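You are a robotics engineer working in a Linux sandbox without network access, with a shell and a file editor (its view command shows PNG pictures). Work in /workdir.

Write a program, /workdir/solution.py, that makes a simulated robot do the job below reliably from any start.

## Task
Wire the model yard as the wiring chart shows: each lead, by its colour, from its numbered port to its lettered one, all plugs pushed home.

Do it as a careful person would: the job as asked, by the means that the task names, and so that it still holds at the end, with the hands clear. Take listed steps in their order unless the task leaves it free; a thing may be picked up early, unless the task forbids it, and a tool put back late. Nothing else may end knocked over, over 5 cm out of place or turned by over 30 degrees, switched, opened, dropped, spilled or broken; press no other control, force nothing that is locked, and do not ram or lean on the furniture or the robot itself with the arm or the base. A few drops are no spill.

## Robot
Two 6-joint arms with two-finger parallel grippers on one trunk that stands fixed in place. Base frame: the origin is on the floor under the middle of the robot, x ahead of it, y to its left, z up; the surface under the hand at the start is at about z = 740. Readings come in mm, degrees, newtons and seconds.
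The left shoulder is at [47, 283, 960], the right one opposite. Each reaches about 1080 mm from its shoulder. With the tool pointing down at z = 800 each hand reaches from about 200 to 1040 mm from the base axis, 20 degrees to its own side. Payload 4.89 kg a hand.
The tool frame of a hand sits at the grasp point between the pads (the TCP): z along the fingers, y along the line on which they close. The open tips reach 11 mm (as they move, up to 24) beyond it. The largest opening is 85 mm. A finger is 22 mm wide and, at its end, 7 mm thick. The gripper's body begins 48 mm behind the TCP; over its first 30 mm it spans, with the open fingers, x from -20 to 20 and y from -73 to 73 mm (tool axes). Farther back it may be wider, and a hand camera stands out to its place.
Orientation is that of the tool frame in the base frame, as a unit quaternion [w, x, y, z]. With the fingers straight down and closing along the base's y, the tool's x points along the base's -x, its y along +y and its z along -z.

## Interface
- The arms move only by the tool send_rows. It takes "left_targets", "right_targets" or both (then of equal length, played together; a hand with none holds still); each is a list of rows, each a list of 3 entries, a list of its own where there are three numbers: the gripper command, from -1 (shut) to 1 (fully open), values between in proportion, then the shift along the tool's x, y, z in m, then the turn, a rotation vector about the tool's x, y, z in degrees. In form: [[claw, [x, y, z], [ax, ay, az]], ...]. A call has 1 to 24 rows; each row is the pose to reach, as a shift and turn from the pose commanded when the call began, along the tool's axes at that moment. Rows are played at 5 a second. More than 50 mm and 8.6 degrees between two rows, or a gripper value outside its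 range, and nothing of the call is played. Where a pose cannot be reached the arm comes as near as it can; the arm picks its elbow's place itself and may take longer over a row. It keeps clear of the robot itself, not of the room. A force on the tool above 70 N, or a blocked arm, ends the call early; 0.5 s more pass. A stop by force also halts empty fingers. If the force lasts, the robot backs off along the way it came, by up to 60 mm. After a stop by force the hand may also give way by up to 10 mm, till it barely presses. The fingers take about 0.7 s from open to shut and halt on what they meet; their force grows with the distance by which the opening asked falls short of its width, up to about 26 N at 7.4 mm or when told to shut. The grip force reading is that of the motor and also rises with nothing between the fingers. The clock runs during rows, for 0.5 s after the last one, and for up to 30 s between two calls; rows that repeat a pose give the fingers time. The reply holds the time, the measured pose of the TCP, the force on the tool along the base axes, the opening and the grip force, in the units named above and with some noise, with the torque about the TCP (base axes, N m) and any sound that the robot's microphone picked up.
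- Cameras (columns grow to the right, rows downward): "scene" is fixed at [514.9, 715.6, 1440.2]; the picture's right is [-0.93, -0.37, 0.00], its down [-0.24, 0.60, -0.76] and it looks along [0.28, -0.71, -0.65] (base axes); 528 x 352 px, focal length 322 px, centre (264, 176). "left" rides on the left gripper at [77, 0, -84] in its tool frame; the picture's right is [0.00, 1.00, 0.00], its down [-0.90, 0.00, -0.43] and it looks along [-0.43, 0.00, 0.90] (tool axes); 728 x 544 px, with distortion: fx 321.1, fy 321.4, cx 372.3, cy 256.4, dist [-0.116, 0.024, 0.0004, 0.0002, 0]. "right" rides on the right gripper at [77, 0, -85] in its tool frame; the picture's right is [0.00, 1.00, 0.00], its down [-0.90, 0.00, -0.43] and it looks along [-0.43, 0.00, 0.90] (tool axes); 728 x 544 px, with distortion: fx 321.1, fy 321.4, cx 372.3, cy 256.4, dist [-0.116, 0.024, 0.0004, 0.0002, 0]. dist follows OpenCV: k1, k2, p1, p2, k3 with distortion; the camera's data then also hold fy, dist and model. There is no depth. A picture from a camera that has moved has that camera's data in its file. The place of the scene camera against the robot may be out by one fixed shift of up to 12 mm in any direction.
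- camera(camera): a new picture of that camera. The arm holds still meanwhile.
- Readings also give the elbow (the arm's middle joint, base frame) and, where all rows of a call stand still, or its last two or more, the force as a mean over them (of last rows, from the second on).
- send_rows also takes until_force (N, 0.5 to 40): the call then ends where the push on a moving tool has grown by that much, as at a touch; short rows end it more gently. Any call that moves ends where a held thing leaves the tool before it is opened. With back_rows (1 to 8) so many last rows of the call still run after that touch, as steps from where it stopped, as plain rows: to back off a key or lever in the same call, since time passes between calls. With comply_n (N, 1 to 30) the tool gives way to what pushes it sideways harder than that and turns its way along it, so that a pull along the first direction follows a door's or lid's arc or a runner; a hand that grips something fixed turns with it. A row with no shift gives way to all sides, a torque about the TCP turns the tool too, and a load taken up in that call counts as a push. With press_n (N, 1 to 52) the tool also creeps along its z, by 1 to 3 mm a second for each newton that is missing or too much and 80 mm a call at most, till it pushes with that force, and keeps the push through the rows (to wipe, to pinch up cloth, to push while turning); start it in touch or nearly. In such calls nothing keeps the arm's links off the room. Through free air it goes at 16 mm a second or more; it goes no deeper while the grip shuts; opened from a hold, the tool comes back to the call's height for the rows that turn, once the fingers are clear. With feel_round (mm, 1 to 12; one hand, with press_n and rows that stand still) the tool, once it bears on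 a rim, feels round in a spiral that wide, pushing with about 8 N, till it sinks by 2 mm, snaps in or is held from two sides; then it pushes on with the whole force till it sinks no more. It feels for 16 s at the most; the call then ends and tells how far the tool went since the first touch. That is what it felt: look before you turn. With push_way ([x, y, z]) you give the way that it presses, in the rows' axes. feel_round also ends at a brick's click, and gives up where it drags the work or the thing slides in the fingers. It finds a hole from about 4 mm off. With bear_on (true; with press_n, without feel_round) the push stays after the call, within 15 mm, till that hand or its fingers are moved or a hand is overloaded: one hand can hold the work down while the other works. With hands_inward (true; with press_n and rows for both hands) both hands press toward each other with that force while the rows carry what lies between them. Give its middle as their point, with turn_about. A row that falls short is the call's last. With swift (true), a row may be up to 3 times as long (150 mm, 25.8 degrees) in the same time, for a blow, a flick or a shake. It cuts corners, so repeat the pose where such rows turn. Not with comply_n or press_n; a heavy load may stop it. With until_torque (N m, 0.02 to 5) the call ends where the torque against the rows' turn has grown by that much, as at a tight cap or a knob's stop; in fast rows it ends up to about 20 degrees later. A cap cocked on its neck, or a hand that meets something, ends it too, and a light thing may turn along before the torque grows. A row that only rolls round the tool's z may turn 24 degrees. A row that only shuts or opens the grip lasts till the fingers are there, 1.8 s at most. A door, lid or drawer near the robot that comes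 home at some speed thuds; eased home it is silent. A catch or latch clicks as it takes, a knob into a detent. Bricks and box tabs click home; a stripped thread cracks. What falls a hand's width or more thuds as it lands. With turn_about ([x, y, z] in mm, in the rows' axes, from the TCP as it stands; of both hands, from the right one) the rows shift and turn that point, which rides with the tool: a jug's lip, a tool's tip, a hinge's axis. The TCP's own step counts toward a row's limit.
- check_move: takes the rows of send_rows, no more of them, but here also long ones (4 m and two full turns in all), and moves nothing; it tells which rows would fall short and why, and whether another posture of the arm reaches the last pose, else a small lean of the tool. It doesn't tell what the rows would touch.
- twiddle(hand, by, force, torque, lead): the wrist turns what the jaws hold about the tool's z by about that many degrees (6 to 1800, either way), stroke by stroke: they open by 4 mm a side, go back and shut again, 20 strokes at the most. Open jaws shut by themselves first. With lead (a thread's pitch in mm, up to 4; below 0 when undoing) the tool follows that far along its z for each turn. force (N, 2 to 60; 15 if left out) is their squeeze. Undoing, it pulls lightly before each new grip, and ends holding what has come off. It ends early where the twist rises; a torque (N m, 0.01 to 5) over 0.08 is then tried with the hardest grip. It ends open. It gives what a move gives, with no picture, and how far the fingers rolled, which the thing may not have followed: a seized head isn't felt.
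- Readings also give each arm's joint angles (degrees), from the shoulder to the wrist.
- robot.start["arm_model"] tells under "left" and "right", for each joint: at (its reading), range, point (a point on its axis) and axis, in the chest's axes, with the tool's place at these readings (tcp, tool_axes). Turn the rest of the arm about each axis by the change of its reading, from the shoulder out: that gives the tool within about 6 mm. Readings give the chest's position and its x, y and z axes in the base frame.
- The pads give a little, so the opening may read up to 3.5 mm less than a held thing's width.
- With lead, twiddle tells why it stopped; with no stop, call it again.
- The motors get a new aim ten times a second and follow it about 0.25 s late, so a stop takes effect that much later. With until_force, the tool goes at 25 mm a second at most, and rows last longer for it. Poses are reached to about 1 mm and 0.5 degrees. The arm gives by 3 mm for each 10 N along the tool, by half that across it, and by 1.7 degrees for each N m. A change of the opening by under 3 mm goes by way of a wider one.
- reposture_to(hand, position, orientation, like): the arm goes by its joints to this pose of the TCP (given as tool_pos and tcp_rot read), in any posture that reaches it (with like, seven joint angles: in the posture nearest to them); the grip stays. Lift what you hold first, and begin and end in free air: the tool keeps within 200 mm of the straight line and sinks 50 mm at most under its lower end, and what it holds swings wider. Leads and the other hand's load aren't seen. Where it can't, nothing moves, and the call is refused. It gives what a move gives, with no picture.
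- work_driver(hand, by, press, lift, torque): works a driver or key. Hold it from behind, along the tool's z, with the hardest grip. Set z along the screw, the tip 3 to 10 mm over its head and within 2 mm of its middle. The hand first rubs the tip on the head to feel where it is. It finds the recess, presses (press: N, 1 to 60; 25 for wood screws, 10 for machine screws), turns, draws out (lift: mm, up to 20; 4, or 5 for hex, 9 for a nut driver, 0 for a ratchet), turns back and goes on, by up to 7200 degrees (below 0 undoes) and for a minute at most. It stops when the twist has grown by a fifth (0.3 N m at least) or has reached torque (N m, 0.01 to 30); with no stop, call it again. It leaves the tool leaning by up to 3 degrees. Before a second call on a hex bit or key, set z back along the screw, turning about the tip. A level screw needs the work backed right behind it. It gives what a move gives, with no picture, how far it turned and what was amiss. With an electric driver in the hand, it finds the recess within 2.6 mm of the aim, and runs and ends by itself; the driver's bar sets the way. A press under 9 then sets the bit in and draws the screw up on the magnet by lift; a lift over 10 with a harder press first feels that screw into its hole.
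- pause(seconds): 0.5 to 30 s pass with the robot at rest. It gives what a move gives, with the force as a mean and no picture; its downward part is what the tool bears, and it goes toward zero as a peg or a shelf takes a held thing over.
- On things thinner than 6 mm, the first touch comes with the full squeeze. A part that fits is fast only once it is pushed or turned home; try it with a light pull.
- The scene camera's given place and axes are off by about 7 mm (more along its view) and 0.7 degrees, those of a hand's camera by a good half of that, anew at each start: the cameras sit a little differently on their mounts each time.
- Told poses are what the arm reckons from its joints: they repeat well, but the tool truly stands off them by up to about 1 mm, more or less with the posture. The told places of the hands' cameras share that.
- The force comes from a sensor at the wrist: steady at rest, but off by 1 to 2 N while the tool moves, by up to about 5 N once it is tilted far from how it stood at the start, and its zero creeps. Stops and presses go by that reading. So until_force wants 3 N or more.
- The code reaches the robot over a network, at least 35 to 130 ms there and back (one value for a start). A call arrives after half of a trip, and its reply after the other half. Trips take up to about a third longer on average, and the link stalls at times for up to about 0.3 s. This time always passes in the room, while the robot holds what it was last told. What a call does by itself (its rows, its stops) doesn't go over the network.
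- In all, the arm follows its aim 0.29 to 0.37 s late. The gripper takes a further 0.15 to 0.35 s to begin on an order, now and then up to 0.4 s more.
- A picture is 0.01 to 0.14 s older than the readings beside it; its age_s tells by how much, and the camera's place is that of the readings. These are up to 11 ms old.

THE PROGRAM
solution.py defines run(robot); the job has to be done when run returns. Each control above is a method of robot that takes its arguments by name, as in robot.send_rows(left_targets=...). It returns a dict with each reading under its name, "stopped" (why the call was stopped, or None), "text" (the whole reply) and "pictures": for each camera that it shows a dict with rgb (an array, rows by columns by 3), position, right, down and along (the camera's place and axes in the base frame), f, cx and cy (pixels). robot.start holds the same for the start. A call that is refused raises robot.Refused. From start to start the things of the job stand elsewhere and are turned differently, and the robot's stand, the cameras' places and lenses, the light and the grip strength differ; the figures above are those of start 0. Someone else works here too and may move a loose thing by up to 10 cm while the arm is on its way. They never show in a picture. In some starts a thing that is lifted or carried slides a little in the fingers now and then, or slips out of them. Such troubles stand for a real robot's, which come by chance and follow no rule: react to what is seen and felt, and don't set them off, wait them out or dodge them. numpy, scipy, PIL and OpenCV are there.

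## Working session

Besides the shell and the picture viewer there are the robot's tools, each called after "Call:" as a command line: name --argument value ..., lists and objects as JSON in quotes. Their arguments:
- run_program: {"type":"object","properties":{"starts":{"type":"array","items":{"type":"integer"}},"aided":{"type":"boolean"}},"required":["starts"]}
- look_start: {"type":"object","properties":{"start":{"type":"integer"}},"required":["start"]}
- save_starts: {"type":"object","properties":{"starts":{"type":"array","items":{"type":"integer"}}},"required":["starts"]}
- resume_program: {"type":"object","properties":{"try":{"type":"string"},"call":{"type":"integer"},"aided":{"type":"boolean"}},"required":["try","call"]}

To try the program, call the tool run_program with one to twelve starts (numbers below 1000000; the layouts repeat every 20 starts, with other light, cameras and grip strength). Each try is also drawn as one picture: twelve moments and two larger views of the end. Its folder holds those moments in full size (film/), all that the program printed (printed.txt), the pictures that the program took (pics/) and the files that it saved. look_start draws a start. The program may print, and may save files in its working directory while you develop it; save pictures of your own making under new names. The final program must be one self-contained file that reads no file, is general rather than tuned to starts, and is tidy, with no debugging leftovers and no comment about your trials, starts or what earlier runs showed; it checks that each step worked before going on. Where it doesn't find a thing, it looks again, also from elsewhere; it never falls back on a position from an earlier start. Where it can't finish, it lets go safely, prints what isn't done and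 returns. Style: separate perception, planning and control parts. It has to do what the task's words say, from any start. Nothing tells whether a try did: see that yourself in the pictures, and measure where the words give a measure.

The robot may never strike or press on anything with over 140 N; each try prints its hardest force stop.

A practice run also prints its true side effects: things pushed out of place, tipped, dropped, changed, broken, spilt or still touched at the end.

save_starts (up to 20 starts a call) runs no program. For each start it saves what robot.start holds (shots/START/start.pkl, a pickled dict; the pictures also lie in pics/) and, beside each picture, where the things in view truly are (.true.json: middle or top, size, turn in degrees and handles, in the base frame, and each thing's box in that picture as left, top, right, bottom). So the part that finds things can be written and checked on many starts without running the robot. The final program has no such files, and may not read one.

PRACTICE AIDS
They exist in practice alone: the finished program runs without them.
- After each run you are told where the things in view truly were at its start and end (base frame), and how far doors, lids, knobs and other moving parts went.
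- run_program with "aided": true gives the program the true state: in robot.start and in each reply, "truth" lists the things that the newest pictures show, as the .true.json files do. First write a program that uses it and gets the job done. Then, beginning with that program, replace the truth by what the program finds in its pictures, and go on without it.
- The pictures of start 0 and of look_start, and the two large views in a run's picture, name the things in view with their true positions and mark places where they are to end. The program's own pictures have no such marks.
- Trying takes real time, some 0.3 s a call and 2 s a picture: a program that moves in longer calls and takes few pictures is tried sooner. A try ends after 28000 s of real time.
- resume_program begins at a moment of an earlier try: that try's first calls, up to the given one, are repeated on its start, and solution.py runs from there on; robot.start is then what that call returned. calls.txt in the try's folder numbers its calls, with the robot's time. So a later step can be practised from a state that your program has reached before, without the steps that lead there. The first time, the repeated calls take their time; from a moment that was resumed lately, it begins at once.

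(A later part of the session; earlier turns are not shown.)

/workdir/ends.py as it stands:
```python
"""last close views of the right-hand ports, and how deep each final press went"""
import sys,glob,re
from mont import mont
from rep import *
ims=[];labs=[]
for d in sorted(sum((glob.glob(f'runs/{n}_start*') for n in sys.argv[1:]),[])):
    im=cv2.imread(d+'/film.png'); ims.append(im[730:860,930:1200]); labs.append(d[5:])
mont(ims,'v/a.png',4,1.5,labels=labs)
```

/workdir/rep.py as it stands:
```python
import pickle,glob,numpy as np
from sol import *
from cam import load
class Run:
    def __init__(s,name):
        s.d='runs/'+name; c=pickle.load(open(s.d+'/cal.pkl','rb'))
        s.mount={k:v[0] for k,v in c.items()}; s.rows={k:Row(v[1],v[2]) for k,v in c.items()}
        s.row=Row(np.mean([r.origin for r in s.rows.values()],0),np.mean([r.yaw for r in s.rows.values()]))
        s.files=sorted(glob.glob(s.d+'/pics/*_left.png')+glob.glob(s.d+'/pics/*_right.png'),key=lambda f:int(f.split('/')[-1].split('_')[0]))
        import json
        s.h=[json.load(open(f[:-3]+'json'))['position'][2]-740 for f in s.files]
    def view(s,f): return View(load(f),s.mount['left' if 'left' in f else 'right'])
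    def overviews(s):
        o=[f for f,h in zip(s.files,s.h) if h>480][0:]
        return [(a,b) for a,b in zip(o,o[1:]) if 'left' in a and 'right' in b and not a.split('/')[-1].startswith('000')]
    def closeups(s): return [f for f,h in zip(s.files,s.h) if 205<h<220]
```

```bash
cd /workdir && md5sum solution.py runs/033_start641/solution.py && python depth.py 033 && python ends.py 033; for d in runs/033_start*; do echo $d; cat $d/printed.txt; done
```

```text
24bb2a604d81deb4433099c0885d267f  solution.py
24bb2a604d81deb4433099c0885d267f  runs/033_start641/solution.py
033_start641 5:27.0 6:27.0 7:28.0 E:27.5 F:28.5 G:28.0
033_start643 5:27.0 6:28.0 7:28.0 E:28.5 F:29.0 G:28.5
033_start645 5:27.5 6:28.0 7:29.0 E:28.5 F:28.5 G:28.5
033_start647 5:27.5 6:27.5 7:28.0 E:28.0 F:28.0 G:28.0
033_start649 5:26.5 6:27.0 7:27.5 E:27.5 F:27.5 G:28.0
033_start651 5:27.0 6:28.0 7:28.5 E:28.5 F:28.5 G:28.0
033_start653 5:27.0 6:27.5 7:28.0 E:28.0 F:28.0 G:28.0
033_start655 5:27.0 6:27.5 7:28.0 E:28.0 F:28.0 G:28.0
033_start657 5:27.0 6:27.5 7:28.0 E:28.5 F:28.5 G:28.5
033_start659 5:27.5 6:27.5 7:28.5 E:28.5 F:29.0 G:28.5
runs/033_start641
all leads are wired
runs/033_start643
all leads are wired
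runs/033_start645
all leads are wired
runs/033_start647
all leads are wired
runs/033_start649
all leads are wired
runs/033_start651
all leads are wired
runs/033_start653
all leads are wired
runs/033_start655
the orange plug is hemmed in
all leads are wired
runs/033_start657
all leads are wired
runs/033_start659
all leads are wired
```

View /workdir/v/a.png

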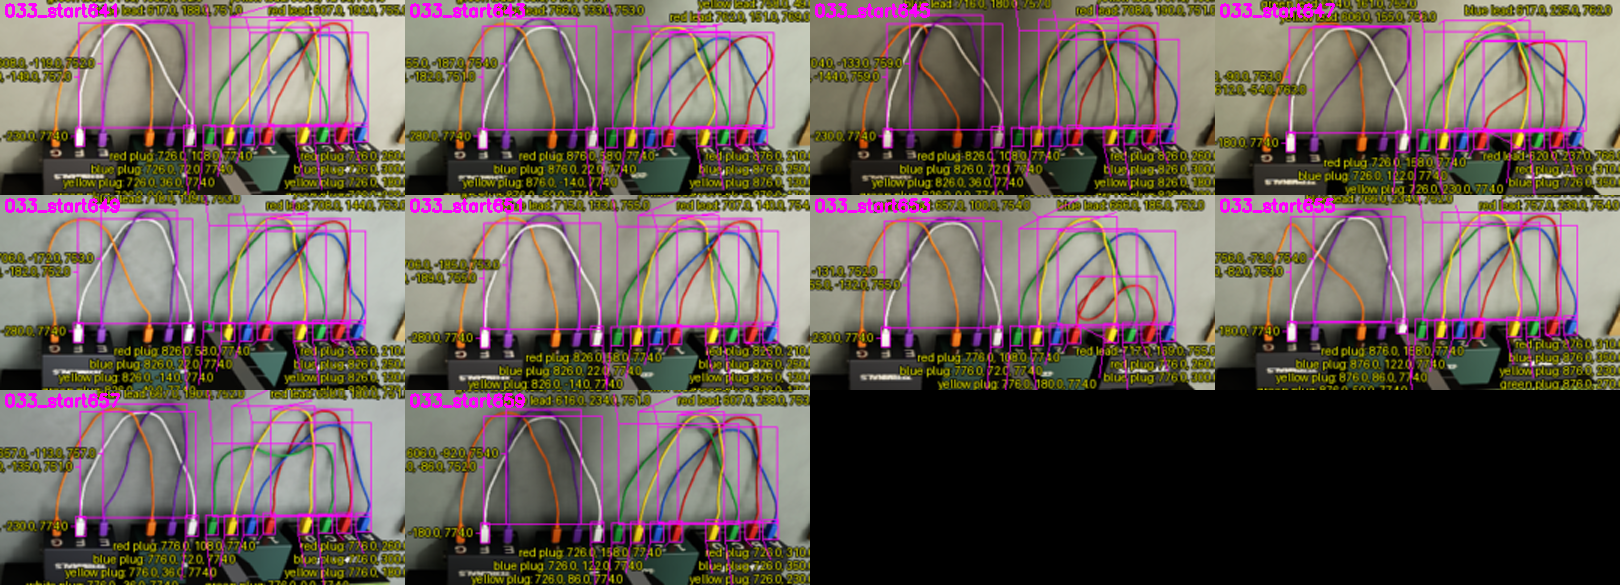

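View /workdir/runs/033_start655/film.png

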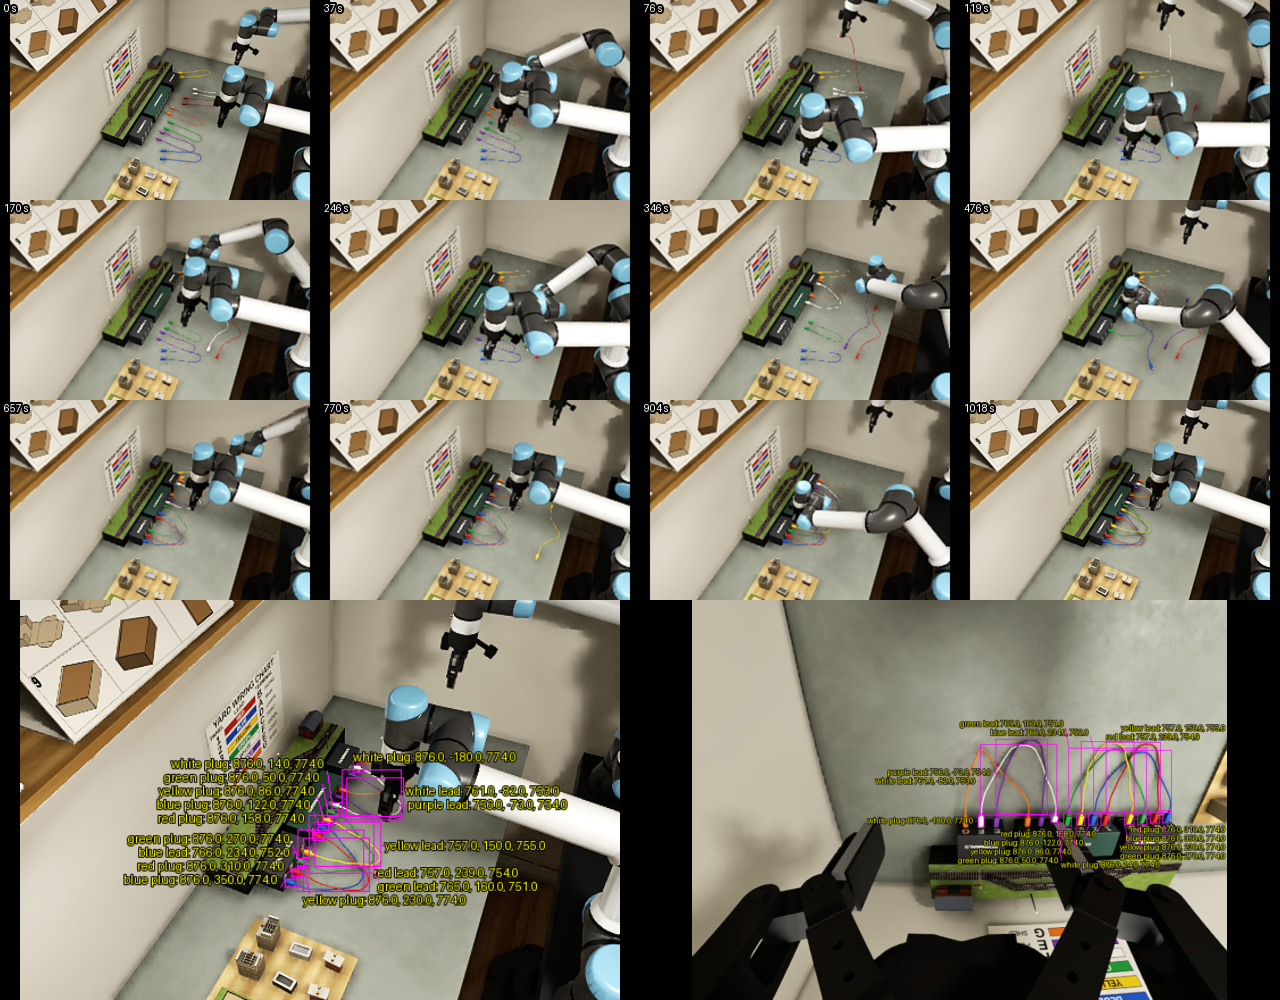

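```bash
cd /workdir && python -m py_compile solution.py && grep -nE "^(import|from) " solution.py; echo ---; grep -nE "open\(|imread|imwrite|pickle|np\.load|np\.save|truth|os\.|sys\." solution.py; echo ---; grep -n "print(" solution.py; echo ---; sed -n 1,30p solution.py; python - <<'E'
import cv2,glob
d='runs/033_start659'
F=sorted(glob.glob(d+'/pics/*.png'),key=lambda f:int(f.split('/')[-1].split('_')[0]))
print(len(F),F[:22],F[-4:])
E
```

```text
6:from collections import Counter
7:from contextlib import contextmanager
8:from dataclasses import dataclass, replace
9:from functools import cached_property
10:from itertools import permutations, product
12:import cv2
13:import numpy as np
14:from scipy import ndimage
15:from scipy.optimize import least_squares, linear_sum_assignment
16:from scipy.spatial.transform import Rotation
---
---
1357:                print(f"the {colour} plug has come out of port {port}")
1398:            print(setback)
1412:                        print(f"port {port} is empty")
1415:                    print(setback)
1457:        print(setback)
1467:        print("not done: no lead is wired")
1472:    print("not done: " + ", ".join(job.undone()) if job.undone() else "all leads are wired")
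---
"""Wires a model yard as its wall chart shows.

Lengths are in mm and angles in degrees, in the robot's base frame.
The file has four parts: perception, planning, control, and the job that joins them.
"""
from collections import Counter
from contextlib import contextmanager
from dataclasses import dataclass, replace
from functools import cached_property
from itertools import permutations, product

import cv2
import numpy as np
from scipy import ndimage
from scipy.optimize import least_squares, linear_sum_assignment
from scipy.spatial.transform import Rotation

AHEAD, LEFT, UP = np.eye(3)
TABLE_Z = 740.0

# The row of ports: each one's distance to the left of the middle of the control panel.
PORTS = {"A": 300, "B": 260, "C": 220, "D": 180,
         "1": 108, "2": 72, "3": 36, "4": 0, "5": -36, "6": -72, "7": -108,
         "E": -190, "F": -230, "G": -270}
PORT_HEIGHT = 33.0
RING_RADII = (3.2, 7.6)
BOX_MARGIN = 32.0      # from an outer port to the end of its box
YARD_GAP = 65.0        # from the face of the boxes back to the yard
TABLE_DEPTH = 520.0    # from the face of the boxes to just short of the table's near edge

71 ['runs/033_start659/pics/000_scene.png', 'runs/033_start659/pics/000_left.png', 'runs/033_start659/pics/000_right.png', 'runs/033_start659/pics/003_left.png', 'runs/033_start659/pics/004_right.png', 'runs/033_start659/pics/008_left.png', 'runs/033_start659/pics/011_left.png', 'runs/033_start659/pics/013_left.png', 'runs/033_start659/pics/016_left.png', 'runs/033_start659/pics/018_left.png', 'runs/033_start659/pics/021_left.png', 'runs/033_start659/pics/025_right.png', 'runs/033_start659/pics/028_right.png', 'runs/033_start659/pics/030_right.png', 'runs/033_start659/pics/033_right.png', 'runs/033_start659/pics/035_right.png', 'runs/033_start659/pics/038_right.png',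 'runs/033_start659/pics/040_right.png', 'runs/033_start659/pics/044_left.png', 'runs/033_start659/pics/045_right.png', 'runs/033_start659/pics/049_right.png', 'runs/033_start659/pics/071_left.png'] ['runs/033_start659/pics/437_right.png', 'runs/033_start659/pics/440_left.png', 'runs/033_start659/pics/462_left.png', 'runs/033_start659/pics/465_right.png']
```

```bash
cd /workdir && python - <<'E'
import cv2,numpy as np
d='runs/033_start659/pics/'
a=cv2.rotate(cv2.imread(d+'040_right.png'),cv2.ROTATE_180)
b=cv2.rotate(cv2.imread(d+'465_right.png'),cv2.ROTATE_180)
c=cv2.rotate(cv2.imread(d+'462_left.png'),cv2.ROTATE_180)
e=cv2.rotate(cv2.imread(d+'440_left.png'),cv2.ROTATE_180)
cv2.imwrite('v/final_check.png',np.vstack([np.hstack([a,b]),np.hstack([e,c])]))
E
```

```text
(no output)
```

View /workdir/v/final_check.png

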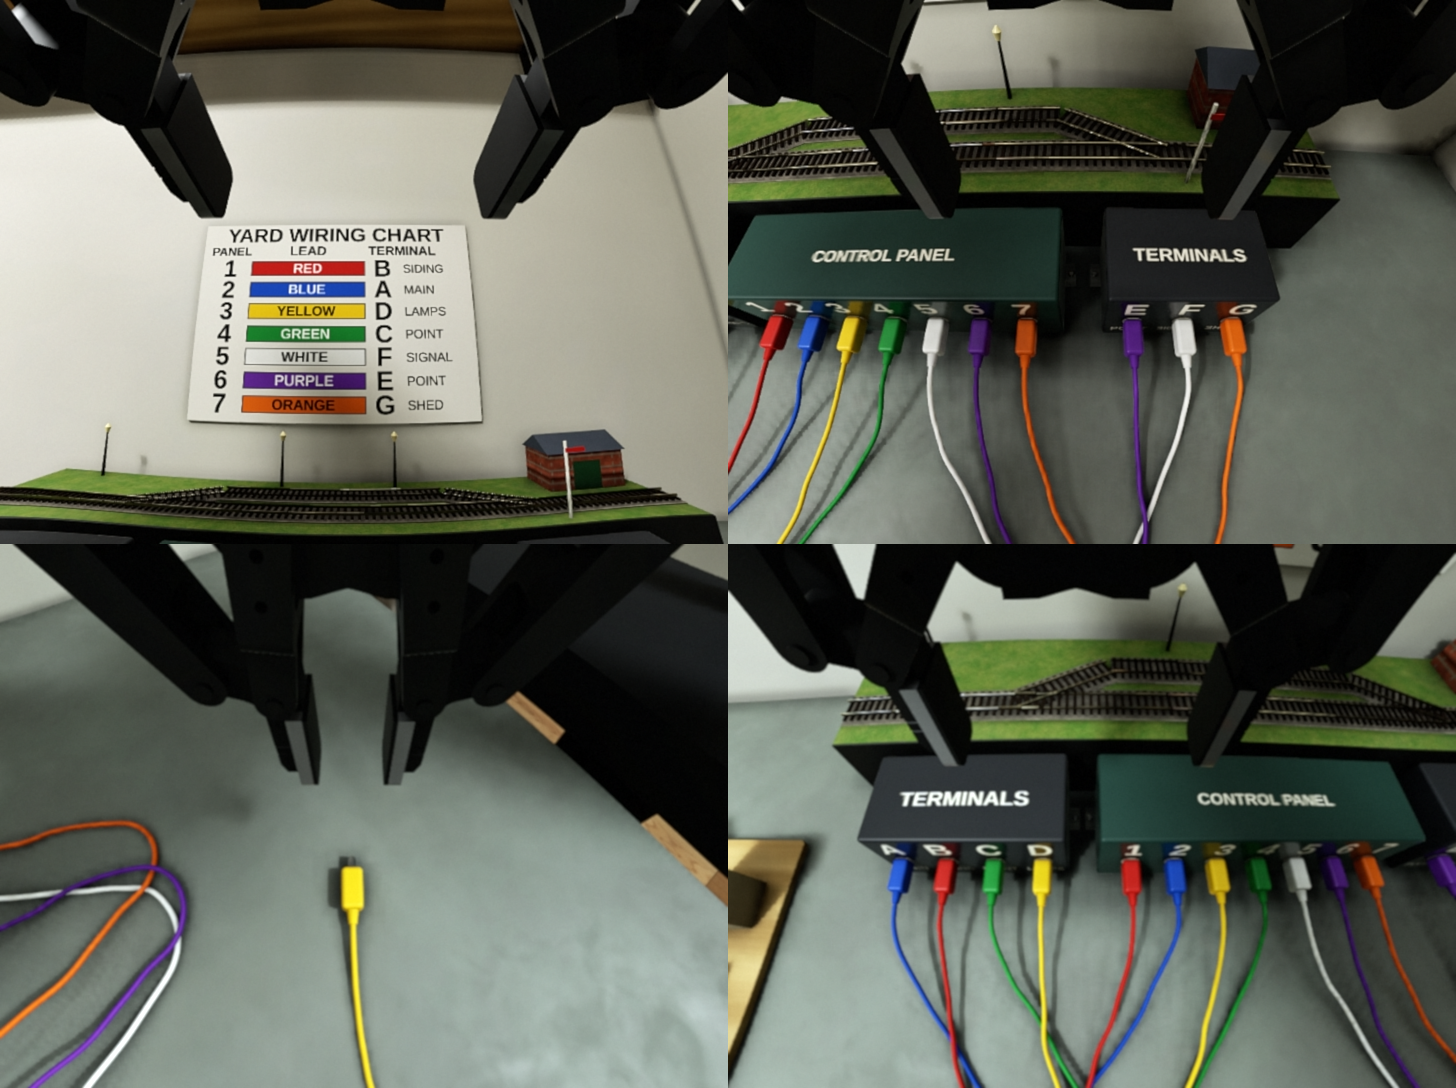

